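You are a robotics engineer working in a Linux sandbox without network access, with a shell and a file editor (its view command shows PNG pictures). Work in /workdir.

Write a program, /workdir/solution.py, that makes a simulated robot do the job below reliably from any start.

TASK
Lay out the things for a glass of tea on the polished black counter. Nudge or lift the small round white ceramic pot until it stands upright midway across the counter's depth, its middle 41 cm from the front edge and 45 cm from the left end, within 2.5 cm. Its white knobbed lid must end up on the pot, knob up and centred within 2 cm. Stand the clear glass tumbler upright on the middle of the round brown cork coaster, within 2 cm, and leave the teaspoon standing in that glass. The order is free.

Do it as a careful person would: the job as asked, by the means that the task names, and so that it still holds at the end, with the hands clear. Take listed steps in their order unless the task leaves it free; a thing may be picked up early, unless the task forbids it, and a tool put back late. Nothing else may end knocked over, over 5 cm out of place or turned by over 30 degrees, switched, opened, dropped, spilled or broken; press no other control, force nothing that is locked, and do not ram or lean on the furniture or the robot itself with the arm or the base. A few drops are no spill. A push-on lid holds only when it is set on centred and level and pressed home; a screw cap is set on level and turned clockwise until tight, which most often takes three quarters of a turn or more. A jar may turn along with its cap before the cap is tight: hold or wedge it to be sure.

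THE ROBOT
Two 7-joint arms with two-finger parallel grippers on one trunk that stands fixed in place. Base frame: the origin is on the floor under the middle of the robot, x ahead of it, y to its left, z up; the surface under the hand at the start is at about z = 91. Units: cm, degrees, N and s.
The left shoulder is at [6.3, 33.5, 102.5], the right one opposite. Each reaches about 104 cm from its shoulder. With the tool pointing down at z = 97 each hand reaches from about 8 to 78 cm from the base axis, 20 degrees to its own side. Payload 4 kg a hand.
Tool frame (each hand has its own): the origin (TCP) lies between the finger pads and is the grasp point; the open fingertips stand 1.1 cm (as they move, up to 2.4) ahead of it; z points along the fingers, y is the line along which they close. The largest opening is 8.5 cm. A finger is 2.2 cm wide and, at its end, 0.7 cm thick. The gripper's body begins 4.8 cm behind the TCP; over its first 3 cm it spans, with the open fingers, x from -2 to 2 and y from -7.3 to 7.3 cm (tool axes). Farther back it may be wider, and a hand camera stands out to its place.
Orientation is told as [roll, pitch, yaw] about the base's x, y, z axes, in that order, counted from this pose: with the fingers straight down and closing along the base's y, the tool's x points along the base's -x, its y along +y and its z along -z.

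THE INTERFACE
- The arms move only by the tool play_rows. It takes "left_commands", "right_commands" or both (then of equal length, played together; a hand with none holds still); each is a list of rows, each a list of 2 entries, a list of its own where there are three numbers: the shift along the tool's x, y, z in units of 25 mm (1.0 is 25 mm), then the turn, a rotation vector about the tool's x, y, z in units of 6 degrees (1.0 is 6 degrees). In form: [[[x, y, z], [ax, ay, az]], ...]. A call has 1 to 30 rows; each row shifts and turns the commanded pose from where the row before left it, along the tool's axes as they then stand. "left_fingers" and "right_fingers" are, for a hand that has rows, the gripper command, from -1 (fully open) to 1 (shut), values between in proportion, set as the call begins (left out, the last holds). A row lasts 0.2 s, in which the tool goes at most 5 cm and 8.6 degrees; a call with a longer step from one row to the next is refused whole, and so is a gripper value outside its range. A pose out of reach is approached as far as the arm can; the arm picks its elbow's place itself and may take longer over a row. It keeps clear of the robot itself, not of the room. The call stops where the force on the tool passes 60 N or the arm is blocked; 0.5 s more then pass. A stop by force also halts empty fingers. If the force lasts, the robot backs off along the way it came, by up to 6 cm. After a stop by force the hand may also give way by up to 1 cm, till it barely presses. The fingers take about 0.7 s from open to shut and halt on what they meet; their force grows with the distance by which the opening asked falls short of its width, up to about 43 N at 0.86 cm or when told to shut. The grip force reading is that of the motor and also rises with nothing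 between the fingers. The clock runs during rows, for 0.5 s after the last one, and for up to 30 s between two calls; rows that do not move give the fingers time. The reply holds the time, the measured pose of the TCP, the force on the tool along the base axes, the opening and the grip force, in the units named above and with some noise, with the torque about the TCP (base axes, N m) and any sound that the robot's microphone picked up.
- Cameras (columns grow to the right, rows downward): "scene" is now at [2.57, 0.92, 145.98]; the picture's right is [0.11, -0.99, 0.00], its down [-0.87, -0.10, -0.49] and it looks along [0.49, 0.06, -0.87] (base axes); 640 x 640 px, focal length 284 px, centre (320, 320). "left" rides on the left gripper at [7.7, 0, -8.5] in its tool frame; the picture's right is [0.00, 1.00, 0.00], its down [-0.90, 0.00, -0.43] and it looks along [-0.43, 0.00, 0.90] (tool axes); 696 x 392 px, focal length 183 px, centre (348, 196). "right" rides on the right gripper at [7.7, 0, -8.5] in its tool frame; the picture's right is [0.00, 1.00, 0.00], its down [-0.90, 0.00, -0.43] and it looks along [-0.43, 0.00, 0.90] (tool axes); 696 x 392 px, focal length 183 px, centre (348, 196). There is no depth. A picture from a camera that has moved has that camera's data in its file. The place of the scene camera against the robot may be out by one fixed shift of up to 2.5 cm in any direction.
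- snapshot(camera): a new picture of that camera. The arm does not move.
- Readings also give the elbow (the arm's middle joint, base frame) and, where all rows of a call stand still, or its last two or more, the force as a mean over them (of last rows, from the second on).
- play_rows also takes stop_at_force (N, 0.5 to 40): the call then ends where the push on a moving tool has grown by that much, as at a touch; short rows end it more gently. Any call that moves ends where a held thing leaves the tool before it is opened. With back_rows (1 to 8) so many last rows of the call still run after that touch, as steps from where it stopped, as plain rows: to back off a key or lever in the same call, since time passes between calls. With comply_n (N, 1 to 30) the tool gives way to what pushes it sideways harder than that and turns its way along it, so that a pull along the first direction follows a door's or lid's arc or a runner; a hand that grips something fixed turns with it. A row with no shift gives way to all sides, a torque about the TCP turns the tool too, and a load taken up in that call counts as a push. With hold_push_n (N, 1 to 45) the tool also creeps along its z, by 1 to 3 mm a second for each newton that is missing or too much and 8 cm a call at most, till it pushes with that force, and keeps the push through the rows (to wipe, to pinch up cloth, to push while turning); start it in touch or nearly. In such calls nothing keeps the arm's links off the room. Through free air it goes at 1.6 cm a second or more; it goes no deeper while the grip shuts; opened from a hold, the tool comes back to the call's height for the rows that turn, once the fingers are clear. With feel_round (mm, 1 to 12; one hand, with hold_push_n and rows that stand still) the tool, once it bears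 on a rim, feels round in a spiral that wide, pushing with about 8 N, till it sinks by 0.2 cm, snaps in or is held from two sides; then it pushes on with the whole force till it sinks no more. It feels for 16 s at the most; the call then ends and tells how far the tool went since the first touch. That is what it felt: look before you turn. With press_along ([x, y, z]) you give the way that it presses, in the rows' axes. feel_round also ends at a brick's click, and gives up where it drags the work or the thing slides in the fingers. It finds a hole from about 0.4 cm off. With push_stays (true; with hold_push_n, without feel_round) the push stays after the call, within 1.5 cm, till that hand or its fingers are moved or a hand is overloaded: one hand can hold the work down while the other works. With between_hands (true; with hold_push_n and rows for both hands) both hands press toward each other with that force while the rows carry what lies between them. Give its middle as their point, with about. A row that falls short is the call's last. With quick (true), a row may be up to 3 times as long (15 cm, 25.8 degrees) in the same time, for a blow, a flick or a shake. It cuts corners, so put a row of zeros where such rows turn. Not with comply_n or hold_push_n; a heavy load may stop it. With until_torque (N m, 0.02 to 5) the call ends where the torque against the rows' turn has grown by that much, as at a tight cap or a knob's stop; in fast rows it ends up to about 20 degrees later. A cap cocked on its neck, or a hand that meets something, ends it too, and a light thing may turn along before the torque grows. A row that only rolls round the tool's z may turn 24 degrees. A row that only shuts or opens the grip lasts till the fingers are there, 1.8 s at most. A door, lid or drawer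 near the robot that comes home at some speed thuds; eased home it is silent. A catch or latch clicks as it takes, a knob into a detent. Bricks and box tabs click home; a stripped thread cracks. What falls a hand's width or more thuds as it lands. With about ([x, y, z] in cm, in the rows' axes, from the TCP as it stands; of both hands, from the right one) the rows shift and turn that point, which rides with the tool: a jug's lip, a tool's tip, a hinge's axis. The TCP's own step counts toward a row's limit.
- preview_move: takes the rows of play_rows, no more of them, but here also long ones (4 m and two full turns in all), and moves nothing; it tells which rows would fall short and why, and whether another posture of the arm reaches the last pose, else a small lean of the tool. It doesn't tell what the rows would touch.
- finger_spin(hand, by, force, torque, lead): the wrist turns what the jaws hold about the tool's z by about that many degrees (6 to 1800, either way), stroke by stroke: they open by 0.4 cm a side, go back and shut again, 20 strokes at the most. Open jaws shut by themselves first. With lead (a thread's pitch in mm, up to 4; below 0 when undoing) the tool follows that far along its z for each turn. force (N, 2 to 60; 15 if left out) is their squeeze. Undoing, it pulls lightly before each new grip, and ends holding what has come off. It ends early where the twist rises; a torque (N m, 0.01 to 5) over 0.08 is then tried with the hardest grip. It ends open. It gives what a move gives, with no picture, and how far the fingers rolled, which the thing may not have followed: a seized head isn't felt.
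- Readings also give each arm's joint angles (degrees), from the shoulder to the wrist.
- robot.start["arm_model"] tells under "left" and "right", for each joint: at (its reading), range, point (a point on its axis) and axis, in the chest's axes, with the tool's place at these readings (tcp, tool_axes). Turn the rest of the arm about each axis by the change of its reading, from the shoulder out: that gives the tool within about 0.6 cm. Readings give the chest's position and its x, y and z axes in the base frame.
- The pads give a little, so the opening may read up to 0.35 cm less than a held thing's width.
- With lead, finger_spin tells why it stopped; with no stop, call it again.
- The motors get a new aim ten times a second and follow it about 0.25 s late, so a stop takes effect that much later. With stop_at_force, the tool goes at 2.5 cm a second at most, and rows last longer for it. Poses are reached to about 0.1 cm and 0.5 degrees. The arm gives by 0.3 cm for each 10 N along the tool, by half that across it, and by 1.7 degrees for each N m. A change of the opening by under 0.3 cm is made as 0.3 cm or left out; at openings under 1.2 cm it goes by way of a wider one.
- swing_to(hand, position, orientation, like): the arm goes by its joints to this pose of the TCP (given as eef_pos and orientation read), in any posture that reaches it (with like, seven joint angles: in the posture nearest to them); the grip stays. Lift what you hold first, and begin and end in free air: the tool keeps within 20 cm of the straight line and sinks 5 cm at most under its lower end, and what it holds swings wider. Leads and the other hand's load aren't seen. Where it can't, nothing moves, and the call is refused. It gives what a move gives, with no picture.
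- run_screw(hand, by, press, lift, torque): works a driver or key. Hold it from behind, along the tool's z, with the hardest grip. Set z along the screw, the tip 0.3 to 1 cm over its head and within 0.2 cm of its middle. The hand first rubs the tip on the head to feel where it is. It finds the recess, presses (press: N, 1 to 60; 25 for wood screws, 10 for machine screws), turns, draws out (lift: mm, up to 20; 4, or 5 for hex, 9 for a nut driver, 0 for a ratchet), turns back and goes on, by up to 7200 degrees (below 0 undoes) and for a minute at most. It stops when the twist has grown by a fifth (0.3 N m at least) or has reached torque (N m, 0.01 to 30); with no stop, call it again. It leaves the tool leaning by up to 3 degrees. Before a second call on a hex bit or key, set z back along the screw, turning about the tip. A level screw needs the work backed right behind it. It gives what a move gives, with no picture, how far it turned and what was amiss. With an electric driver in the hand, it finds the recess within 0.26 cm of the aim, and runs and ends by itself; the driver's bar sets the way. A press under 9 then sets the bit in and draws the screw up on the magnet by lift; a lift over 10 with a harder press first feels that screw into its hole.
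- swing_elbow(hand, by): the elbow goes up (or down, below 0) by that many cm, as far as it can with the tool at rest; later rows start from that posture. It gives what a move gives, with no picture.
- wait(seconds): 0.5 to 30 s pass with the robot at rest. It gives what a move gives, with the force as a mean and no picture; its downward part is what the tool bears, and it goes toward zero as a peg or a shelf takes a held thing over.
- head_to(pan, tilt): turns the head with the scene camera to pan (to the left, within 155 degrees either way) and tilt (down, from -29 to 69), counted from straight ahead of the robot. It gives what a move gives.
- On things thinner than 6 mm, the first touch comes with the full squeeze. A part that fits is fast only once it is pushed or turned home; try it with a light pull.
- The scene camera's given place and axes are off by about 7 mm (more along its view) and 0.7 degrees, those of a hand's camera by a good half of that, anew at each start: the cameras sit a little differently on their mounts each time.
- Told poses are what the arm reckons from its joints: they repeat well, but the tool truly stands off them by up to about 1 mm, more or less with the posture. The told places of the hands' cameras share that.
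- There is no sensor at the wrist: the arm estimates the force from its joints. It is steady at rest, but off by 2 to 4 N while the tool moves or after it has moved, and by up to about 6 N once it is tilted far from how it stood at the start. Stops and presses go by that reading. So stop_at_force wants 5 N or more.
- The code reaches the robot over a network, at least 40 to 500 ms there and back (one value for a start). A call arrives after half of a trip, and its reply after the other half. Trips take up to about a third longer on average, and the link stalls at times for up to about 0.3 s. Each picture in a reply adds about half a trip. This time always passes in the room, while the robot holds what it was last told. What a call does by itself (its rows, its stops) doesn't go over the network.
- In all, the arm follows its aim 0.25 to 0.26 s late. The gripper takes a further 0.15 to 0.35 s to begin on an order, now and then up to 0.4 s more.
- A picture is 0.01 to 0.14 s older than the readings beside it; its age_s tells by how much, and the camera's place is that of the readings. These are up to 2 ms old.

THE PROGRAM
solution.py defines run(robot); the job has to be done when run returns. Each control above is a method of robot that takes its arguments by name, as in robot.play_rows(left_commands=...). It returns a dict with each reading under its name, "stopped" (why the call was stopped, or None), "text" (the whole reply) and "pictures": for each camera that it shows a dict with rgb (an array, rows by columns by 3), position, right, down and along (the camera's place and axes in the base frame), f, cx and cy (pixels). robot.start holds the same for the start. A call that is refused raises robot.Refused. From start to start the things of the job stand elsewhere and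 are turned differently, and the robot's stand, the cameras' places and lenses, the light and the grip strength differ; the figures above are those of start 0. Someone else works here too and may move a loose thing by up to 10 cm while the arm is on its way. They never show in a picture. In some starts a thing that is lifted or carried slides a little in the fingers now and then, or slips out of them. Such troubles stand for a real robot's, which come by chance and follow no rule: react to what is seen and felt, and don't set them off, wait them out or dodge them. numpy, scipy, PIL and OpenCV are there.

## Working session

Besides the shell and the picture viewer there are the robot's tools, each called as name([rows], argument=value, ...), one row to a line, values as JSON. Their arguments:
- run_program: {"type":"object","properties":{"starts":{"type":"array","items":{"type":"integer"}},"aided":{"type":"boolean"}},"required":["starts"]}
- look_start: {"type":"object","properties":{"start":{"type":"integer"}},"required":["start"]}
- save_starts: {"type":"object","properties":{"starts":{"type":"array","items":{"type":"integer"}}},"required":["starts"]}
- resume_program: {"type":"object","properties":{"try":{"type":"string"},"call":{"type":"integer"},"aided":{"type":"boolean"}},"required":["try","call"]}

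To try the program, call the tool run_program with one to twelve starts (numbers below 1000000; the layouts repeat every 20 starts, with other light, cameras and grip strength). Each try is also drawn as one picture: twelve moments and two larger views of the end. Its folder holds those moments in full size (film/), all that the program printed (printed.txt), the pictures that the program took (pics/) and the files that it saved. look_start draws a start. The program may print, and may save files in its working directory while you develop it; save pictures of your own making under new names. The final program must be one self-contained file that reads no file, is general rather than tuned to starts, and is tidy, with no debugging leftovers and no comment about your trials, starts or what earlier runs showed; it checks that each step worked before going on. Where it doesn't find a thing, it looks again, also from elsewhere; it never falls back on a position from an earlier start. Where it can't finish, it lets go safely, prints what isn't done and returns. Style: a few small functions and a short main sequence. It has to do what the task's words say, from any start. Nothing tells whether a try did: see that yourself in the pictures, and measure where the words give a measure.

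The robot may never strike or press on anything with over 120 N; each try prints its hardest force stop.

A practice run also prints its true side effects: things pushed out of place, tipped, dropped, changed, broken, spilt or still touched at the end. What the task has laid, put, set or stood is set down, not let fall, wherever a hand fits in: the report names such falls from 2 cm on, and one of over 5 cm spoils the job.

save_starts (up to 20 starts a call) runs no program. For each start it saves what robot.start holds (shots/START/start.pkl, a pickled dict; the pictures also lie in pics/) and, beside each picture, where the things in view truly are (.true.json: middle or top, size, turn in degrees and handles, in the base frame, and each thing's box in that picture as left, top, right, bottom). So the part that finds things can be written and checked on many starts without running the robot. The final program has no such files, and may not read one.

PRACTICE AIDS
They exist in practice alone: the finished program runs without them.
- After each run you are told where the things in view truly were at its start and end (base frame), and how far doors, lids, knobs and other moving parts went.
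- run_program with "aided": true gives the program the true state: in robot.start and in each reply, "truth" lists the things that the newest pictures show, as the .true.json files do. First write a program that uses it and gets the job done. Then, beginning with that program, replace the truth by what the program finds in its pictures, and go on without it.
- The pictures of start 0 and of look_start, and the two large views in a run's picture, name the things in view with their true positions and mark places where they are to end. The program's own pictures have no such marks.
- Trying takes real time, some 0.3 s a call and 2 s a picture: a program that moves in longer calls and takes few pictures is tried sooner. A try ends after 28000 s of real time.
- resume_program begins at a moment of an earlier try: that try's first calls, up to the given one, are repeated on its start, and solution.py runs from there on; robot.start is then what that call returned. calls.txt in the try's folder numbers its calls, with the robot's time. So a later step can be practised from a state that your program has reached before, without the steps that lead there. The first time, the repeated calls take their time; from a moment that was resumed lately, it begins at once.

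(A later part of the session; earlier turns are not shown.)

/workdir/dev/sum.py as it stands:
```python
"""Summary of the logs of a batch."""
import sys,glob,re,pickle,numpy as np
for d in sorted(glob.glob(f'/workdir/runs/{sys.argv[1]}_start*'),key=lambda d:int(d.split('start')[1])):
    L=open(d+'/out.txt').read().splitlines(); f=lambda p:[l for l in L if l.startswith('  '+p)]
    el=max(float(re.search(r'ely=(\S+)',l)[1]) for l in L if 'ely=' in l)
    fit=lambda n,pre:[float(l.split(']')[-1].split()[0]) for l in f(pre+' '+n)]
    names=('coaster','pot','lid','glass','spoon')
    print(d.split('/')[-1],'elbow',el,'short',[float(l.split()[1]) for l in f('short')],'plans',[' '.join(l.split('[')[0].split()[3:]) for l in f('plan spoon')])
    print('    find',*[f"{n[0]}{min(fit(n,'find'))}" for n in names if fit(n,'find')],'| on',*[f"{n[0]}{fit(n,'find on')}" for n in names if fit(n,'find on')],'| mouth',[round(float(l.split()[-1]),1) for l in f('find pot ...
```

run_program(starts=[40,41,42,43,44,45,46,47,48,49], aided=true)

```text
start 40: the program ran to its end; ended at 596 s after 302 calls; force stops 0; side effects: none; picture: runs/010_start40/film.png
truly, at the start (base frame, cm): sugar bowl middle [40.5, -11.3, 94.2], turned 10.0 degrees; granite counter top [62.0, -35.0, 91.0], turned -90.0 degrees; sugar bowl lid middle [36.2, 23.8, 92.8], turned -19.0 degrees; tumbler middle [31.6, -33.2, 95.6], turned 14.0 degrees; coaster middle [55.2, -36.4, 91.3], turned -159.0 degrees; teaspoon middle [31.5, 0.7, 91.8], turned -5.0 degrees; glass top [31.6, -33.2, 92.2], turned 14.0 degrees; mortar middle [59.0, 27.7, 95.5], turned -90.0 degrees; grinder dial middle [70.2, -11.9, 98.2], turned to 0.0 degrees (shut 0.0, open 144.0); kettle switch middle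 [74.3, -29.8, 94.8], turned to 0.0 degrees (shut 0.0, open 14.0); grinder jar middle [76.9, -6.1, 110.9], turned 115.0 degrees; top drawer middle [47.2, 29.0, 77.9], slid to 0.0 (shut 0.0, open 47.5); grinder jar lid middle [77.9, -8.2, 117.2], turned 115.0 degrees
truly, at the end (base frame, cm): sugar bowl middle [64.1, 14.5, 94.2], turned 49.0 degrees; granite counter top [62.0, -35.0, 91.0], turned -90.0 degrees; sugar bowl lid middle [64.1, 14.4, 98.6], turned 2.0 degrees; tumbler middle [55.1, -36.5, 96.2], turned 17.0 degrees; coaster middle [55.2, -36.4, 91.3], turned -159.0 degrees; teaspoon middle [56.7, -36.2, 98.7], turned -166.0 degrees; glass top [55.1, -36.5, 92.8], turned 17.0 degrees; mortar middle [59.0, 27.7, 95.5], turned -90.0 degrees; pestle middle [61.0, 39.2, 92.9], turned -2.0 degrees; top drawer middle [47.2, 29.0, 77.9], slid to 0.0 (shut 0.0, open 47.5); grinder dial middle [70.2, -11.9, 98.2], turned to 0.0 degrees (shut 0.0, open 144.0); kettle switch middle [74.3, -29.8, 94.8], turned to 0.0 degrees (shut 0.0, open 14.0)
truly, parts that move: grinder dial turns from 0 (shut) to 144 (open) degrees: 0 at the start, 0 to 0 on the way, 0 at the end; kettle switch turns from 0 (shut) to 14 (open) degrees: 0 at the start, 0 to 0 on the way, 0 at the end; top drawer slides from 0 (shut) to 475 (open) mm: 0 at the start, 0 to 0 on the way, 0 at the end; kettle lid turns from 0 (shut) to 82 (open) degrees: -0 at the start, -0 to -0 on the way, -0 at the end; timer dial turns from 0 (shut) to 355 (open) degrees: 0 at the start, 0 to 0 on the way, 0 at the end; second drawer slides from 0 (shut) to 475 (open) mm: 0 at the start, 0 to 0 on the way, 0 at the end
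Looking again: stopped in row 7 (left hand): the held thing left the tool; the commanded pose is now the measured one
Looking again: stopped in row 1 (left hand): the held thing left the tool; the commanded pose is now the measured one
Looking again: the glass is not seen where it should be
Looking again: the spoon was not found
Looking again: the spoon was not found
Looking again: the spoon was not found
Looking again: the spoon was not found
Looking again: the spoon was not found
Looking again: the spoon was not found
Looking again: the spoon was not found
Not done: spoon

start 41: the program ran to its end; ended at 433 s after 231 calls; force stops 0; side effects: none; picture: runs/010_start41/film.png
truly, at the start (base frame, cm): sugar bowl middle [38.5, 8.8, 94.2], turned 167.0 degrees; granite counter top [62.0, -40.0, 91.0], turned -90.0 degrees; sugar bowl lid middle [29.7, 22.7, 92.8], turned 97.0 degrees; tumbler middle [34.8, -4.6, 95.6], turned -165.0 degrees; coaster middle [55.3, -25.7, 91.3], turned 24.0 degrees; teaspoon middle [34.2, 41.5, 91.8], turned 101.0 degrees; glass top [34.8, -4.6, 92.2], turned -165.0 degrees; grinder dial middle [70.2, -16.9, 98.2], turned to 0.0 degrees (shut 0.0, open 144.0); grinder jar middle [76.9, -11.1, 110.9], turned 115.0 degrees; grinder jar lid middle [77.9, -13.3, 117.2], turned 115.0 degrees; mixer grinder middle [77.9, -13.3, 98.8], turned -65.0 degrees; mortar middle [49.9, 36.0, 95.5], turned -90.0 degrees; kettle lid middle [83.5, -31.5, 110.5], turned to -0.0 degrees (shut 0.0, open 82.0)
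truly, at the end (base frame, cm): sugar bowl middle [64.3, 9.6, 94.2], turned 168.0 degrees; granite counter top [62.0, -40.0, 91.0], turned -90.0 degrees; sugar bowl lid middle [64.4, 9.6, 98.6], turned 21.0 degrees; tumbler middle [55.0, -25.7, 96.2], turned 166.0 degrees; coaster middle [55.3, -25.7, 91.3], turned 24.0 degrees; teaspoon middle [56.4, -24.7, 98.7], turned -150.0 degrees; glass top [55.0, -25.7, 92.8], turned 166.0 degrees; mortar middle [49.9, 36.0, 95.5], turned -90.0 degrees; pestle middle [51.9, 47.5, 92.9], turned -2.0 degrees; grinder dial middle [70.2, -16.9, 98.2], turned to 0.0 degrees (shut 0.0, open 144.0); top drawer middle [47.2, 24.0, 77.9], slid to 0.0 (shut 0.0, open 47.5); kettle switch middle [74.3, -34.8, 94.8], turned to 0.0 degrees (shut 0.0, open 14.0); grinder jar lid middle [77.9, -13.3, 117.2], turned 115.0 degrees; grinder jar middle [76.9, -11.1, 110.9], turned 115.0 degrees
truly, parts that move: grinder dial turns from 0 (shut) to 144 (open) degrees: 0 at the start, 0 to 0 on the way, 0 at the end; kettle lid turns from 0 (shut) to 82 (open) degrees: -0 at the start, -0 to -0 on the way, -0 at the end; top drawer slides from 0 (shut) to 475 (open) mm: 0 at the start, 0 to 0 on the way, 0 at the end; kettle switch turns from 0 (shut) to 14 (open) degrees: 0 at the start, 0 to 0 on the way, 0 at the end; second drawer slides from 0 (shut) to 475 (open) mm: 0 at the start, 0 to 0 on the way, 0 at the end; timer dial turns from 0 (shut) to 355 (open) degrees: 0 at the start, 0 to 0 on the way, 0 at the end
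Looking again: the pot is not seen where it should be
Looking again: the spoon was not found
Looking again: the spoon was not found
Looking again: the spoon was not found
Looking again: stopped in row 7 (left hand): the arm was blocked (upper arm on something outside); the commanded pose is now the measured one
Looking again: stopped in row 8 (left hand): the arm was blocked; the commanded pose is now the measured one
Looking again: stopped in row 4 (left hand): the arm was blocked (upper arm on something outside); the commanded pose is now the measured one
Looking again: the spoon was not found
Looking again: the spoon was not found
Looking again: the spoon was not found
Not done: pot, lid, spoon

start 42: the program ran to its end; ended at 795 s after 380 calls; force stops 0; side effects: none; picture: runs/010_start42/film.png
truly, at the start (base frame, cm): sugar bowl middle [61.1, -6.7, 94.2], turned -163.0 degrees; granite counter top [72.0, -40.0, 91.0], turned -90.0 degrees; sugar bowl lid middle [40.2, 7.1, 92.8], turned -14.0 degrees; tumbler middle [38.8, -32.6, 95.6], turned -2.0 degrees; coaster middle [66.6, -22.8, 91.3], turned -125.0 degrees; teaspoon middle [43.9, 24.0, 91.8], turned -165.0 degrees; glass top [38.8, -32.6, 92.2], turned -2.0 degrees; mortar middle [69.0, 31.2, 95.5], turned -90.0 degrees; top drawer middle [57.2, 24.0, 77.9], slid to 0.0 (shut 0.0, open 47.5); pestle middle [71.0, 42.7, 92.9], turned -2.0 degrees
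truly, at the end (base frame, cm): sugar bowl middle [74.4, 9.6, 94.2], turned -148.0 degrees; granite counter top [72.0, -40.0, 91.0], turned -90.0 degrees; sugar bowl lid middle [74.4, 9.6, 98.6], turned -14.0 degrees; tumbler middle [66.6, -22.9, 96.2], turned -45.0 degrees; coaster middle [66.6, -22.8, 91.3], turned -125.0 degrees; teaspoon middle [54.8, 2.2, 91.8], turned 167.0 degrees; glass top [66.6, -22.9, 92.8], turned -45.0 degrees; mortar middle [69.0, 31.2, 95.5], turned -90.0 degrees; pestle middle [71.0, 42.7, 92.9], turned -2.0 degrees
truly, parts that move: top drawer slides from 0 (shut) to 475 (open) mm: 0 at the start, 0 to 0 on the way, 0 at the end; grinder dial turns from 0 (shut) to 144 (open) degrees: 0 at the start, 0 to 0 on the way, 0 at the end; kettle switch turns from 0 (shut) to 14 (open) degrees: 0 at the start, 0 to 0 on the way, 0 at the end; kettle lid turns from 0 (shut) to 82 (open) degrees: -0 at the start, -0 to -0 on the way, -0 at the end; timer dial turns from 0 (shut) to 355 (open) degrees: 0 at the start, 0 to 0 on the way, 0 at the end; second drawer slides from 0 (shut) to 475 (open) mm: 0 at the start, 0 to 0 on the way, 0 at the end
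Looking again: the glass is not seen where it should be
Looking again: the spoon is not seen where it should be
Looking again: stopped in row 4 (left hand): the held thing left the tool; the commanded pose is now the measured one
Looking again: stopped in row 12 (left hand): the held thing left the tool; the commanded pose is now the measured one
Looking again: the glass is not seen where it should be
Looking again: the glass is not seen where it should be
Looking again: the glass is not seen where it should be
Looking again: the right hand did not get where it was sent
Looking again: the glass is not seen where it should be
Looking again: the right hand did not get where it was sent
Not done: spoon

start 43: the program ran to its end; ended at 342 s after 165 calls; force stops 0; side effects: none; picture: runs/010_start43/film.png
truly, at the start (base frame, cm): sugar bowl middle [51.9, 3.4, 94.2], turned -142.0 degrees; granite counter top [67.0, -40.0, 91.0], turned -90.0 degrees; sugar bowl lid middle [39.8, 28.9, 92.8], turned 144.0 degrees; tumbler middle [34.2, 6.5, 95.6], turned -13.0 degrees; coaster middle [61.1, -18.6, 91.3], turned 76.0 degrees; teaspoon middle [50.3, 27.0, 91.8], turned 88.0 degrees; glass top [34.2, 6.5, 92.2], turned -13.0 degrees; mortar middle [64.0, 40.1, 95.5], turned -90.0 degrees; top drawer middle [52.2, 24.0, 77.9], slid to 0.0 (shut 0.0, open 47.5); pestle middle [66.0, 51.6, 92.9], turned -2.0 degrees
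truly, at the end (base frame, cm): sugar bowl middle [69.1, 9.7, 94.2], turned -141.0 degrees; granite counter top [67.0, -40.0, 91.0], turned -90.0 degrees; sugar bowl lid middle [69.1, 9.8, 98.6], turned 122.0 degrees; tumbler middle [61.1, -18.6, 96.2], turned -92.0 degrees; coaster middle [61.1, -18.6, 91.3], turned 76.0 degrees; teaspoon middle [61.9, -20.0, 98.7], turned 120.0 degrees; glass top [61.1, -18.6, 92.8], turned -92.0 degrees; mortar middle [64.0, 40.1, 95.5], turned -90.0 degrees; top drawer middle [52.2, 24.0, 77.9], slid to 0.0 (shut 0.0, open 47.5); grinder dial middle [75.2, -16.9, 98.2], turned to 0.0 degrees (shut 0.0, open 144.0); pestle middle [66.0, 51.6, 92.9], turned -2.0 degrees
truly, parts that move: top drawer slides from 0 (shut) to 475 (open) mm: 0 at the start, 0 to 0 on the way, 0 at the end; grinder dial turns from 0 (shut) to 144 (open) degrees: 0 at the start, 0 to 0 on the way, 0 at the end; kettle switch turns from 0 (shut) to 14 (open) degrees: 0 at the start, 0 to 0 on the way, 0 at the end; kettle lid turns from 0 (shut) to 82 (open) degrees: -0 at the start, -0 to -0 on the way, -0 at the end; second drawer slides from 0 (shut) to 475 (open) mm: 0 at the start, 0 to 0 on the way, 0 at the end; timer dial turns from 0 (shut) to 355 (open) degrees: 0 at the start, 0 to 0 on the way, 0 at the end; third drawer slides from 0 (shut) to 475 (open) mm: 0 at the start, 0 to 0 on the way, 0 at the end
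Looking again: stopped in row 8 (left hand): the held thing left the tool; the commanded pose is now the measured one
left_eef_pos: [68.86, 9.89, 101.32]
left_orientation: [-0.6, 10.7, 165.4]
left_ft_force: [0.3, 0.1, 0.7]
left_mean force: [1.25, -0.84, 5.81]
left_ft_torque: [0.13, -0.02, 0.19]
left_opening: 1.92
left_finger_force: 27.5
left_joint angles: [12.2, 47.4, -25.0, 44.8, 21.5, 80.4, -15.2]
left_elbow: [36.18, 27.11, 131.21]
right_eef_pos: [31.96, -62.05, 118.07]
right_orientation: [0.2, -0.
Looking again: the glass is not seen where it should be
All is laid out.

start 44: the program ran to its end; ended at 525 s after 279 calls; force stops 0; side effects: none; picture: runs/010_start44/film.png
truly, at the start (base frame, cm): sugar bowl middle [57.1, 5.9, 94.2], turned 173.0 degrees; granite counter top [67.0, -40.0, 91.0], turned -90.0 degrees; sugar bowl lid middle [33.1, -0.4, 92.8], turned 174.0 degrees; tumbler middle [38.4, -19.7, 95.6], turned 83.0 degrees; coaster middle [51.2, -14.8, 91.3], turned 45.0 degrees; teaspoon middle [42.5, 39.4, 91.8], turned -79.0 degrees; glass top [38.4, -19.7, 92.2], turned 83.0 degrees; mortar middle [67.0, 36.0, 95.5], turned -90.0 degrees; top drawer middle [52.2, 24.0, 77.9], slid to 0.0 (shut 0.0, open 47.5); grinder dial middle [75.2, -16.9, 98.2], turned to 0.0 degrees (shut 0.0, open 144.0); pestle middle [69.1, 47.5, 92.9], turned -2.0 degrees
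truly, at the end (base frame, cm): sugar bowl middle [69.3, 9.5, 94.2], turned -171.0 degrees; granite counter top [67.0, -40.0, 91.0], turned -90.0 degrees; sugar bowl lid middle [69.4, 9.6, 98.6], turned 144.0 degrees; tumbler middle [51.1, -15.0, 96.2], turned 83.0 degrees; coaster middle [51.2, -14.8, 91.3], turned 45.0 degrees; teaspoon middle [52.7, -14.8, 98.7], turned -179.0 degrees; glass top [51.1, -15.0, 92.8], turned 83.0 degrees; mortar middle [67.0, 36.0, 95.5], turned -90.0 degrees; top drawer middle [52.2, 24.0, 77.9], slid to 0.0 (shut 0.0, open 47.5); pestle middle [69.1, 47.5, 92.9], turned -2.0 degrees
truly, parts that move: top drawer slides from 0 (shut) to 475 (open) mm: 0 at the start, 0 to 0 on the way, 0 at the end; grinder dial turns from 0 (shut) to 144 (open) degrees: 0 at the start, 0 to 0 on the way, 0 at the end; kettle switch turns from 0 (shut) to 14 (open) degrees: 0 at the start, 0 to 0 on the way, 0 at the end; kettle lid turns from 0 (shut) to 82 (open) degrees: -0 at the start, -0 to -0 on the way, -0 at the end; timer dial turns from 0 (shut) to 355 (open) degrees: 0 at the start, 0 to 0 on the way, 0 at the end; second drawer slides from 0 (shut) to 475 (open) mm: 0 at the start, 0 to 0 on the way, 0 at the end
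Looking again: the spoon was not found
Looking again: the spoon was not found
Looking again: the spoon was not found
Looking again: the spoon was not found
Looking again: the spoon was not found
Looking again: the spoon was not found
Looking again: the spoon was not found
Looking again: the spoon was not found
Looking again: the spoon was not found
Looking again: the spoon was not found
Not done: glass, pot, lid, spoon

start 45: the program ran to its end; ended at 352 s after 187 calls; force stops 0; side effects: none; picture: runs/010_start45/film.png
truly, at the start (base frame, cm): sugar bowl middle [44.4, -14.5, 94.2], turned 145.0 degrees; granite counter top [67.0, -40.0, 91.0], turned -90.0 degrees; sugar bowl lid middle [55.3, 10.1, 92.8], turned -55.0 degrees; tumbler middle [53.3, -28.0, 95.6], turned 7.0 degrees; coaster middle [61.9, -9.7, 91.3], turned 6.0 degrees; teaspoon middle [35.7, 19.0, 91.8], turned 134.0 degrees; glass top [53.3, -28.0, 92.2], turned 7.0 degrees; grinder dial middle [75.2, -16.9, 98.2], turned to 0.0 degrees (shut 0.0, open 144.0); top drawer middle [52.2, 24.0, 77.9], slid to 0.0 (shut 0.0, open 47.5); grinder jar middle [81.9, -11.1, 110.9], turned 115.0 degrees; grinder jar lid middle [82.9, -13.3, 117.2], turned 115.0 degrees
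truly, at the end (base frame, cm): sugar bowl middle [69.0, 9.6, 94.2], turned -166.0 degrees; granite counter top [67.0, -40.0, 91.0], turned -90.0 degrees; sugar bowl lid middle [69.1, 9.6, 98.6], turned -59.0 degrees; tumbler middle [61.8, -9.5, 96.2], turned 65.0 degrees; coaster middle [61.9, -9.7, 91.3], turned 6.0 degrees; teaspoon middle [63.4, -9.1, 98.7], turned -161.0 degrees; glass top [61.8, -9.5, 92.8], turned 65.0 degrees; mortar middle [69.2, 36.0, 95.5], turned -90.0 degrees; grinder dial middle [75.2, -16.9, 98.2], turned to 0.0 degrees (shut 0.0, open 144.0); top drawer middle [52.2, 24.0, 77.9], slid to 0.0 (shut 0.0, open 47.5); pestle middle [71.2, 47.5, 92.9], turned -2.0 degrees
truly, parts that move: grinder dial turns from 0 (shut) to 144 (open) degrees: 0 at the start, 0 to 0 on the way, 0 at the end; top drawer slides from 0 (shut) to 475 (open) mm: 0 at the start, 0 to 0 on the way, 0 at the end; kettle switch turns from 0 (shut) to 14 (open) degrees: 0 at the start, 0 to 0 on the way, 0 at the end; kettle lid turns from 0 (shut) to 82 (open) degrees: -0 at the start, -0 to -0 on the way, -0 at the end; timer dial turns from 0 (shut) to 355 (open) degrees: 0 at the start, 0 to 0 on the way, 0 at the end; second drawer slides from 0 (shut) to 475 (open) mm: 0 at the start, 0 to 0 on the way, 0 at the end
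left_eef_pos: [68.91, 9.9, 101.34]
left_orientation: [0.2, 10.4, 135.3]
left_ft_force: [-4.7, -3.0, 7.5]
left_mean force: [-1.18, -0.37, 7.95]
left_ft_torque: [0.13, -0.12, 0.06]
left_opening: 1.92
left_finger_force: 23.3
left_joint angles: [18.4, 46.7, 1.6, 42.5, -6.2, 81.7, 27.8]
left_elbow: [35.2, 23.92, 131.31]
right_eef_pos: [32.22, -62.09, 118.03]
right_orientation: [0.3, 0.1, 1
Looking again: the glass is not seen where it should be
Looking again: the spoon did not come down as it should
Looking again: the spoon was not found
All is laid out.

start 46: the program ran to its end; ended at 545 s after 275 calls; force stops 0; side effects: none; picture: runs/010_start46/film.png
truly, at the start (base frame, cm): sugar bowl middle [40.4, -5.4, 94.2], turned -57.0 degrees; granite counter top [67.0, -40.0, 91.0], turned -90.0 degrees; sugar bowl lid middle [47.3, 22.7, 92.8], turned 37.0 degrees; tumbler middle [55.9, -11.0, 95.6], turned -127.0 degrees; coaster middle [56.7, -26.6, 91.3], turned -144.0 degrees; teaspoon middle [39.9, 7.9, 91.8], turned 24.0 degrees; glass top [55.9, -11.0, 92.2], turned -127.0 degrees; mortar middle [64.0, 24.6, 95.5], turned -90.0 degrees; pestle middle [66.0, 36.1, 92.9], turned -2.0 degrees; top drawer middle [52.2, 24.0, 77.9], slid to 0.0 (shut 0.0, open 47.5); grinder dial middle [75.2, -16.9, 98.2], turned to 0.0 degrees (shut 0.0, open 144.0); grinder jar lid middle [82.9, -13.2, 117.2], turned 115.0 degrees; grinder jar middle [81.9, -11.1, 110.9], turned 115.0 degrees
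truly, at the end (base frame, cm): sugar bowl middle [69.0, 9.4, 94.2], turned -28.0 degrees; granite counter top [67.0, -40.0, 91.0], turned -90.0 degrees; sugar bowl lid middle [68.9, 9.4, 98.6], turned 82.0 degrees; tumbler middle [56.3, -25.1, 96.2], turned -155.0 degrees; coaster middle [56.7, -26.6, 91.3], turned -144.0 degrees; teaspoon middle [56.7, -26.7, 98.7], turned 107.0 degrees; glass top [56.3, -25.1, 92.8], turned -155.0 degrees; mortar middle [64.0, 24.6, 95.5], turned -90.0 degrees; pestle middle [66.0, 36.1, 92.9], turned -2.0 degrees; top drawer middle [52.2, 24.0, 77.9], slid to 0.0 (shut 0.0, open 47.5); grinder dial middle [75.2, -16.9, 98.2], turned to 0.0 degrees (shut 0.0, open 144.0)
truly, parts that move: top drawer slides from 0 (shut) to 475 (open) mm: 0 at the start, 0 to 0 on the way, 0 at the end; grinder dial turns from 0 (shut) to 144 (open) degrees: 0 at the start, 0 to 0 on the way, 0 at the end; kettle switch turns from 0 (shut) to 14 (open) degrees: 0 at the start, 0 to 0 on the way, 0 at the end; kettle lid turns from 0 (shut) to 82 (open) degrees: -0 at the start, -0 to -0 on the way, -0 at the end; timer dial turns from 0 (shut) to 355 (open) degrees: 0 at the start, 0 to 0 on the way, 0 at the end; second drawer slides from 0 (shut) to 475 (open) mm: 0 at the start, 0 to 0 on the way, 0 at the end
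Looking again: stopped in row 10 (left hand): the held thing left the tool; the commanded pose is now the measured one
Looking again: the spoon did not come down as it should
Looking again: no hand can take the glass
Looking again: no hand can take the glass
Looking again: no hand can take the glass
Looking again: no hand can take the glass
Looking again: no hand can take the glass
Looking again: no hand can take the glass
Looking again: no hand can take the glass
Looking again: no hand can take the glass
Not done: glass

start 47: the program ran to its end; ended at 224 s after 115 calls; force stops 0; side effects: none; picture: runs/010_start47/film.png
truly, at the start (base frame, cm): sugar bowl middle [51.5, 14.2, 94.2], turned -17.0 degrees; granite counter top [62.0, -40.0, 91.0], turned -90.0 degrees; sugar bowl lid middle [28.1, 15.6, 92.8], turned -179.0 degrees; tumbler middle [35.5, -12.9, 95.6], turned -120.0 degrees; coaster middle [33.2, -28.5, 91.3], turned -35.0 degrees; teaspoon middle [29.7, 35.1, 91.8], turned -149.0 degrees; glass top [35.5, -12.9, 92.2], turned -120.0 degrees; grinder dial middle [70.2, -16.9, 98.2], turned to 0.0 degrees (shut 0.0, open 144.0); grinder jar middle [76.9, -11.1, 110.9], turned 115.0 degrees; grinder jar lid middle [77.9, -13.3, 117.2], turned 115.0 degrees; mortar middle [49.2, 36.0, 95.5], turned -90.0 degrees; mixer grinder middle [77.9, -13.3, 98.8], turned -65.0 degrees; kettle lid middle [83.5, -31.5, 110.5], turned to -0.0 degrees (shut 0.0, open 82.0)
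truly, at the end (base frame, cm): sugar bowl middle [64.0, 9.4, 94.2], turned 27.0 degrees; granite counter top [62.0, -40.0, 91.0], turned -90.0 degrees; sugar bowl lid middle [64.1, 9.4, 98.6], turned -120.0 degrees; tumbler middle [33.1, -28.7, 96.2], turned -151.0 degrees; coaster middle [33.2, -28.5, 91.3], turned -35.0 degrees; teaspoon middle [32.3, -30.1, 98.7], turned 59.0 degrees; glass top [33.1, -28.7, 92.8], turned -151.0 degrees; mortar middle [49.2, 36.0, 95.5], turned -90.0 degrees; pestle middle [51.2, 47.5, 92.9], turned -2.0 degrees; grinder dial middle [70.2, -16.9, 98.2], turned to 0.0 degrees (shut 0.0, open 144.0); top drawer middle [47.2, 24.0, 77.9], slid to 0.0 (shut 0.0, open 47.5); kettle switch middle [74.3, -34.8, 94.8], turned to 0.0 degrees (shut 0.0, open 14.0); grinder jar lid middle [77.9, -13.3, 117.2], turned 115.0 degrees; grinder jar middle [76.9, -11.1, 110.9], turned 115.0 degrees
truly, parts that move: grinder dial turns from 0 (shut) to 144 (open) degrees: 0 at the start, 0 to 0 on the way, 0 at the end; kettle lid turns from 0 (shut) to 82 (open) degrees: -0 at the start, -0 to -0 on the way, -0 at the end; top drawer slides from 0 (shut) to 475 (open) mm: 0 at the start, 0 to 0 on the way, 0 at the end; kettle switch turns from 0 (shut) to 14 (open) degrees: 0 at the start, 0 to 0 on the way, 0 at the end; second drawer slides from 0 (shut) to 475 (open) mm: 0 at the start, 0 to 0 on the way, 0 at the end; timer dial turns from 0 (shut) to 355 (open) degrees: 0 at the start, 0 to 0 on the way, 0 at the end
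left_eef_pos: [63.92, 9.29, 101.4]
left_orientation: [0.3, 10.8, -165.2]
left_ft_force: [0.9, -0.1, -0.1]
left_mean force: [1.92, -0.34, 5.49]
left_ft_torque: [0.09, 0.06, 0.15]
left_opening: 1.93
left_finger_force: 30.7
left_joint angles: [31.9, 39.5, 14.3, 56.9, -3.0, 75.6, -35.7]
left_elbow: [29.09, 19.3, 134.9]
right_eef_pos: [32.18, -62.01, 117.78]
right_orientation: [0.0, -0.3,
All is laid out.

start 48: the program ran to its end; ended at 514 s after 277 calls; force stops 0; side effects: none; picture: runs/010_start48/film.png
truly, at the start (base frame, cm): sugar bowl middle [33.1, 5.5, 94.2], turned -74.0 degrees; granite counter top [62.0, -35.0, 91.0], turned -90.0 degrees; sugar bowl lid middle [47.7, 19.4, 92.8], turned 169.0 degrees; tumbler middle [27.1, -28.7, 95.6], turned 125.0 degrees; coaster middle [47.2, -18.0, 91.3], turned 147.0 degrees; teaspoon middle [31.6, 33.3, 91.8], turned -70.0 degrees; glass top [27.1, -28.7, 92.2], turned 125.0 degrees; grinder dial middle [70.2, -11.9, 98.2], turned to 0.0 degrees (shut 0.0, open 144.0); mortar middle [50.6, 41.0, 95.5], turned -90.0 degrees; grinder jar lid middle [77.9, -8.2, 117.2], turned 115.0 degrees; grinder jar middle [76.9, -6.1, 110.9], turned 115.0 degrees
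truly, at the end (base frame, cm): sugar bowl middle [64.2, 14.6, 94.2], turned -14.0 degrees; granite counter top [62.0, -35.0, 91.0], turned -90.0 degrees; sugar bowl lid middle [64.2, 14.6, 98.6], turned 109.0 degrees; tumbler middle [47.1, -17.9, 96.2], turned 126.0 degrees; coaster middle [47.2, -18.0, 91.3], turned 147.0 degrees; teaspoon middle [48.3, -16.8, 98.7], turned -135.0 degrees; glass top [47.1, -18.0, 92.8], turned 126.0 degrees; mortar middle [50.6, 41.0, 95.5], turned -90.0 degrees; pestle middle [52.6, 52.5, 92.9], turned -2.0 degrees; top drawer middle [47.2, 29.0, 77.9], slid to 0.0 (shut 0.0, open 47.5); grinder dial middle [70.2, -11.9, 98.2], turned to 0.0 degrees (shut 0.0, open 144.0); kettle switch middle [74.3, -29.8, 94.8], turned to 0.0 degrees (shut 0.0, open 14.0)
truly, parts that move: grinder dial turns from 0 (shut) to 144 (open) degrees: 0 at the start, 0 to 0 on the way, 0 at the end; top drawer slides from 0 (shut) to 475 (open) mm: 0 at the start, 0 to 0 on the way, 0 at the end; kettle switch turns from 0 (shut) to 14 (open) degrees: 0 at the start, 0 to 0 on the way, 0 at the end; kettle lid turns from 0 (shut) to 82 (open) degrees: -0 at the start, -0 to -0 on the way, -0 at the end; second drawer slides from 0 (shut) to 475 (open) mm: 0 at the start, 0 to 0 on the way, 0 at the end; timer dial turns from 0 (shut) to 355 (open) degrees: 0 at the start, 0 to 0 on the way, 0 at the end
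Looking again: the spoon was not found
Looking again: the spoon was not found
Looking again: the spoon was not found
Looking again: the spoon was not found
Looking again: the spoon was not found
Looking again: the spoon was not found
Looking again: the spoon was not found
Looking again: the spoon was not found
Looking again: the spoon was not found
Looking again: the spoon was not found
Not done: glass, pot, lid, spoon

start 49: the program ran to its end; ended at 312 s after 156 calls; force stops 0; side effects: none; picture: runs/010_start49/film.png
truly, at the start (base frame, cm): sugar bowl middle [53.3, 9.3, 94.2], turned -140.0 degrees; granite counter top [67.0, -40.0, 91.0], turned -90.0 degrees; sugar bowl lid middle [33.0, -4.5, 92.8], turned 94.0 degrees; tumbler middle [45.2, -5.8, 95.6], turned 167.0 degrees; coaster middle [46.7, -42.0, 91.3], turned 78.0 degrees; teaspoon middle [36.6, 22.8, 91.8], turned -99.0 degrees; grinder dial middle [75.2, -16.9, 98.2], turned to 0.0 degrees (shut 0.0, open 144.0); mortar middle [64.0, 27.2, 95.5], turned -90.0 degrees; grinder jar middle [81.9, -11.1, 110.9], turned 115.0 degrees; grinder jar lid middle [82.9, -13.2, 117.2], turned 115.0 degrees; mixer grinder middle [82.9, -13.2, 98.8], turned -65.0 degrees; kettle switch middle [79.3, -34.8, 94.8], turned to 0.0 degrees (shut 0.0, open 14.0); top drawer middle [52.2, 24.0, 77.9], slid to 0.0 (shut 0.0, open 47.5)
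truly, at the end (base frame, cm): sugar bowl middle [69.4, 9.5, 94.2], turned -155.0 degrees; granite counter top [67.0, -40.0, 91.0], turned -90.0 degrees; sugar bowl lid middle [69.4, 9.5, 98.6], turned 64.0 degrees; tumbler middle [46.7, -42.0, 96.2], turned 137.0 degrees; coaster middle [46.7, -42.0, 91.3], turned 78.0 degrees; teaspoon middle [47.3, -43.5, 98.7], turned 111.0 degrees; glass top [46.7, -42.0, 92.8], turned 137.0 degrees; mortar middle [64.0, 27.2, 95.5], turned -90.0 degrees; pestle middle [66.0, 38.7, 92.9], turned -2.0 degrees; grinder dial middle [75.2, -16.9, 98.2], turned to 0.0 degrees (shut 0.0, open 144.0); top drawer middle [52.2, 24.0, 77.9], slid to 0.0 (shut 0.0, open 47.5)
truly, parts that move: grinder dial turns from 0 (shut) to 144 (open) degrees: 0 at the start, 0 to 0 on the way, 0 at the end; kettle switch turns from 0 (shut) to 14 (open) degrees: 0 at the start, 0 to 0 on the way, 0 at the end; top drawer slides from 0 (shut) to 475 (open) mm: 0 at the start, 0 to 0 on the way, 0 at the end; kettle lid turns from 0 (shut) to 82 (open) degrees: -0 at the start, -0 to -0 on the way, -0 at the end; second drawer slides from 0 (shut) to 475 (open) mm: 0 at the start, 0 to 0 on the way, 0 at the end; timer dial turns from 0 (shut) to 355 (open) degrees: 0 at the start, 0 to 0 on the way, 0 at the end
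Looking again: the glass is not seen where it should be
Looking again: the glass was not found
All is laid out.
```

```bash
cd /workdir; python3 dev/sum.py 010
```

```text
010_start40 elbow 33.81 short [0.18, 0.39, 0.27, -0.83] plans ['12.4 left (180, 15)', '12.6 right (180, 25)']
    find c1.94 p1.45 l1.74 g1.32 s0.84 | on l[1.68, 1.7, 1.63, 1.64, 1.55, 1.59, 1.5, 1.45] g[0.25, 1.79, 1.84, 1.69, 1.28, 1.14, 1.35, 1.42, 1.21, 1.25, 1.47] s[0.82, 0.47, 0.48, 0.5, 0.51, 0.53, 0.53, 0.53, 0.54, 0.53, 0.57] | mouth [4.8, 4.2, 5.1, -1.2, -1.1, -1.4, -1.1, -1.2, -1.6, -1.1, -1.4] | conf c[1.24] p[2.53, 2.55] l[1.18, 1.52] g[0.66, 1.23] s[1.39, 1.55]
010_start41 elbow 48.39 short [0.07, 0.05, -0.03, 0.2, -1.05] plans ['1020.1 left (180, 15)', '7.5 left (0, 0)', '12.3 right (180, 25)']
    find c2.16 p1.45 l1.37 g1.65 s0.7 | on l[1.49, 1.47, 1.46, 1.71, 1.59, 1.52] g[0.29, 2.18, 1.66, 1.66, 1.77, 1.85, 1.79, 1.76] s[0.4, 0.34, 0.63, 0.67, 0.57, 0.78, 0.74, 0.7] | mouth [3.9, 3.7, -0.3, -0.6, -0.6, -0.9, -0.6, -0.9] | conf c[1.2] p[2.21, 2.6] l[1.47, 1.5] g[1.24, 1.7] s[1.41, 1.42]
010_start42 elbow 36.4 short [0.86, 0.06, -0.04] plans ['11.9 left (180, 15)', '11.9 left (180, 15)', '11.7 left (180, 25)', '11.9 left (180, 25)', '12.2 right (180, 15)', '12.3 right (180, 15)', '11.9 right (180, 15)', '12.3 right (180, 15)', '12.2 right (180, 15)', '14.3 right (180, 15)']
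    find c2.0 p1.52 l1.72 g1.3 s1.38 | on l[1.58, 1.67, 1.6, 1.63, 1.65, 1.52, 1.77, 1.62, 1.62, 1.6] g[0.71, 1.86, 1.75, 1.75, 1.78, 1.94, 1.88, 1.57, 1.62, 1.73, 1.94] s[0.61, 0.39, 0.38, 0.37, 0.45, 0.38, 0.46, 0.44, 0.45, 0.44, 0.39] | mouth [4.5, -1.3, -1.5, -1.2, -1.1, -1.1, -0.8, -1.3, -1.2, -1.1, -1.1] | conf c[1.7] p[2.45, 2.82] l[1.34, 1.77] g[0.68, 0.68] s[1.02, 1.05]
010_start43 elbow 42.39 short [0.07, 0.06, 0.61, -1.14] plans ['12.3 left (180, 15)', '12.1 left (180, 25)']
    find c2.35 p1.4 l1.72 g1.84 s1.69 | on l[1.53, 1.41] g[0.57, 2.26, 1.99, 1.64] s[0.47, 0.46, 0.5, 1.67] | mouth [4.7, 4.5, -1.1, -0.9] | conf c[1.53] p[2.38, 2.5] l[1.55, 1.61] g[0.79, 1.44] s[1.49, 1.6]
010_start44 elbow 35.11 short [0.0, 0.1, -0.01, 0.37, -0.92] plans ['1096.4 left (180, 15)', '6.5 left (0, -15)', '12.4 right (180, 25)']
    find c2.35 p1.44 l1.59 g1.91 s0.74 | on l[1.53, 1.55, 1.52, 1.52, 1.56, 1.55, 1.53, 1.54, 1.55, 1.44] g[0.31, 1.7, 1.82, 1.59, 1.78, 1.57, 1.52, 1.72, 1.68, 1.62, 1.63] s[0.4, 0.71, 0.8, 0.55, 0.52, 0.57, 0.66, 0.58, 0.81, 0.84, 0.91] | mouth [4.3, -0.8, -0.9, -0.8, -0.9, -0.8, -1.0, -0.8, -0.8, -0.9, -1.0] | conf c[1.36] p[2.32, 2.46] l[1.21, 1.64] g[1.34, 2.01] s[1.39, 1.52]
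010_start45 elbow 36.82 short [0.01, 0.05, 0.55, -0.7, -0.49] plans ['11.8 left (180, 15)', '11.6 left (180, 25)']
    find c1.89 p1.57 l2.23 g1.14 s0.73 | on l[1.59, 1.71, 1.56, 1.68] g[0.62, 1.94, 0.35, 1.55, 1.62] s[0.52, 0.39, 1.09, 0.99, 1.14] | mouth [5.3, -0.9, -1.1, -0.8, -1.4] | conf c[1.49, 1.51] p[2.83, 2.89] l[1.64, 1.71] g[0.79, 1.43] s[1.3, 1.47]
010_start46 elbow 37.21 short [0.13, 0.15, 0.06, 0.11] plans ['12.6 left (180, 25)', '12.2 left (180, 25)']
    find c2.06 p1.46 l2.03 g2.05 s1.17 | on l[1.58, 1.75, 1.66, 1.56, 1.7, 1.5, 1.58, 1.62, 1.5, 1.47] g[0.22, 1.92, 1.59, 1.69, 1.51, 1.73, 1.64, 1.75, 1.61, 1.6, 1.64] s[0.45, 0.34, 1.57, 1.63, 1.67, 1.4, 1.37, 1.53, 1.65, 1.46, 1.62] | mouth [4.7, -0.8, -1.0, -1.1, -0.8, -1.0, -0.9, -0.7, -0.9, -1.0, -0.9] | conf c[1.35] p[2.69, 2.7] l[1.64, 1.67] g[1.58, 1.72] s[1.26, 1.56]
010_start47 elbow 38.3 short [0.03, -0.01, 0.6, 0.32, -0.9] plans ['1028.4 left (180, 15)', '7.8 left (180, -15)', '12.2 left (180, 25)']
    find c1.96 p1.58 l1.63 g1.65 s1.43 | on l[1.59] g[0.42, 1.33] s[0.5, 1.45] | mouth [5.3, -0.8] | conf c[1.34] p[2.68, 2.7] l[1.7, 1.77] g[1.24, 2.06] s[1.32, 1.5]
010_start48 elbow 34.0 short [0.01, 0.06, 0.0, 0.15, -0.84] plans ['1028.0 left (180, 15)', '5.6 left (0, 0)', '12.4 right (180, 25)']
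    find c2.38 p1.51 l2.19 g1.69 s0.83 | on l[1.59, 1.62, 1.69, 1.75, 1.63, 1.76, 1.59, 1.67, 1.59, 1.5] g[0.53, 1.76, 1.68, 1.83, 1.83, 1.79, 1.86, 1.7, 1.85, 1.7, 1.81] s[0.58, 0.53, 0.59, 0.6, 0.65, 0.62, 0.64, 0.61, 0.73, 0.58, 0.62] | mouth [4.4, -1.3, -1.5, -1.4, -1.5, -1.7, -1.5, -1.7, -1.4, -1.6, -1.6] | conf c[1.44] p[2.76, 2.89] l[1.58, 1.63] g[1.28, 1.64] s[1.46, 1.48]
010_start49 elbow 36.2 short [0.05, 0.08, 0.05, -0.25] plans ['12.5 left (180, 15)', '12.6 left (180, 25)']
    find c1.87 p1.61 l1.39 g0.97 s1.31 | on l[1.78, 1.74, 1.62] g[0.32, 1.44, 0.96, 1.12] s[0.48, 0.4, 1.55] | mouth [4.8, -1.3, -1.5, -1.3] | conf c[1.45] p[2.16, 2.72] l[1.25, 1.73] g[1.07, 1.73] s[1.4, 1.43]
```

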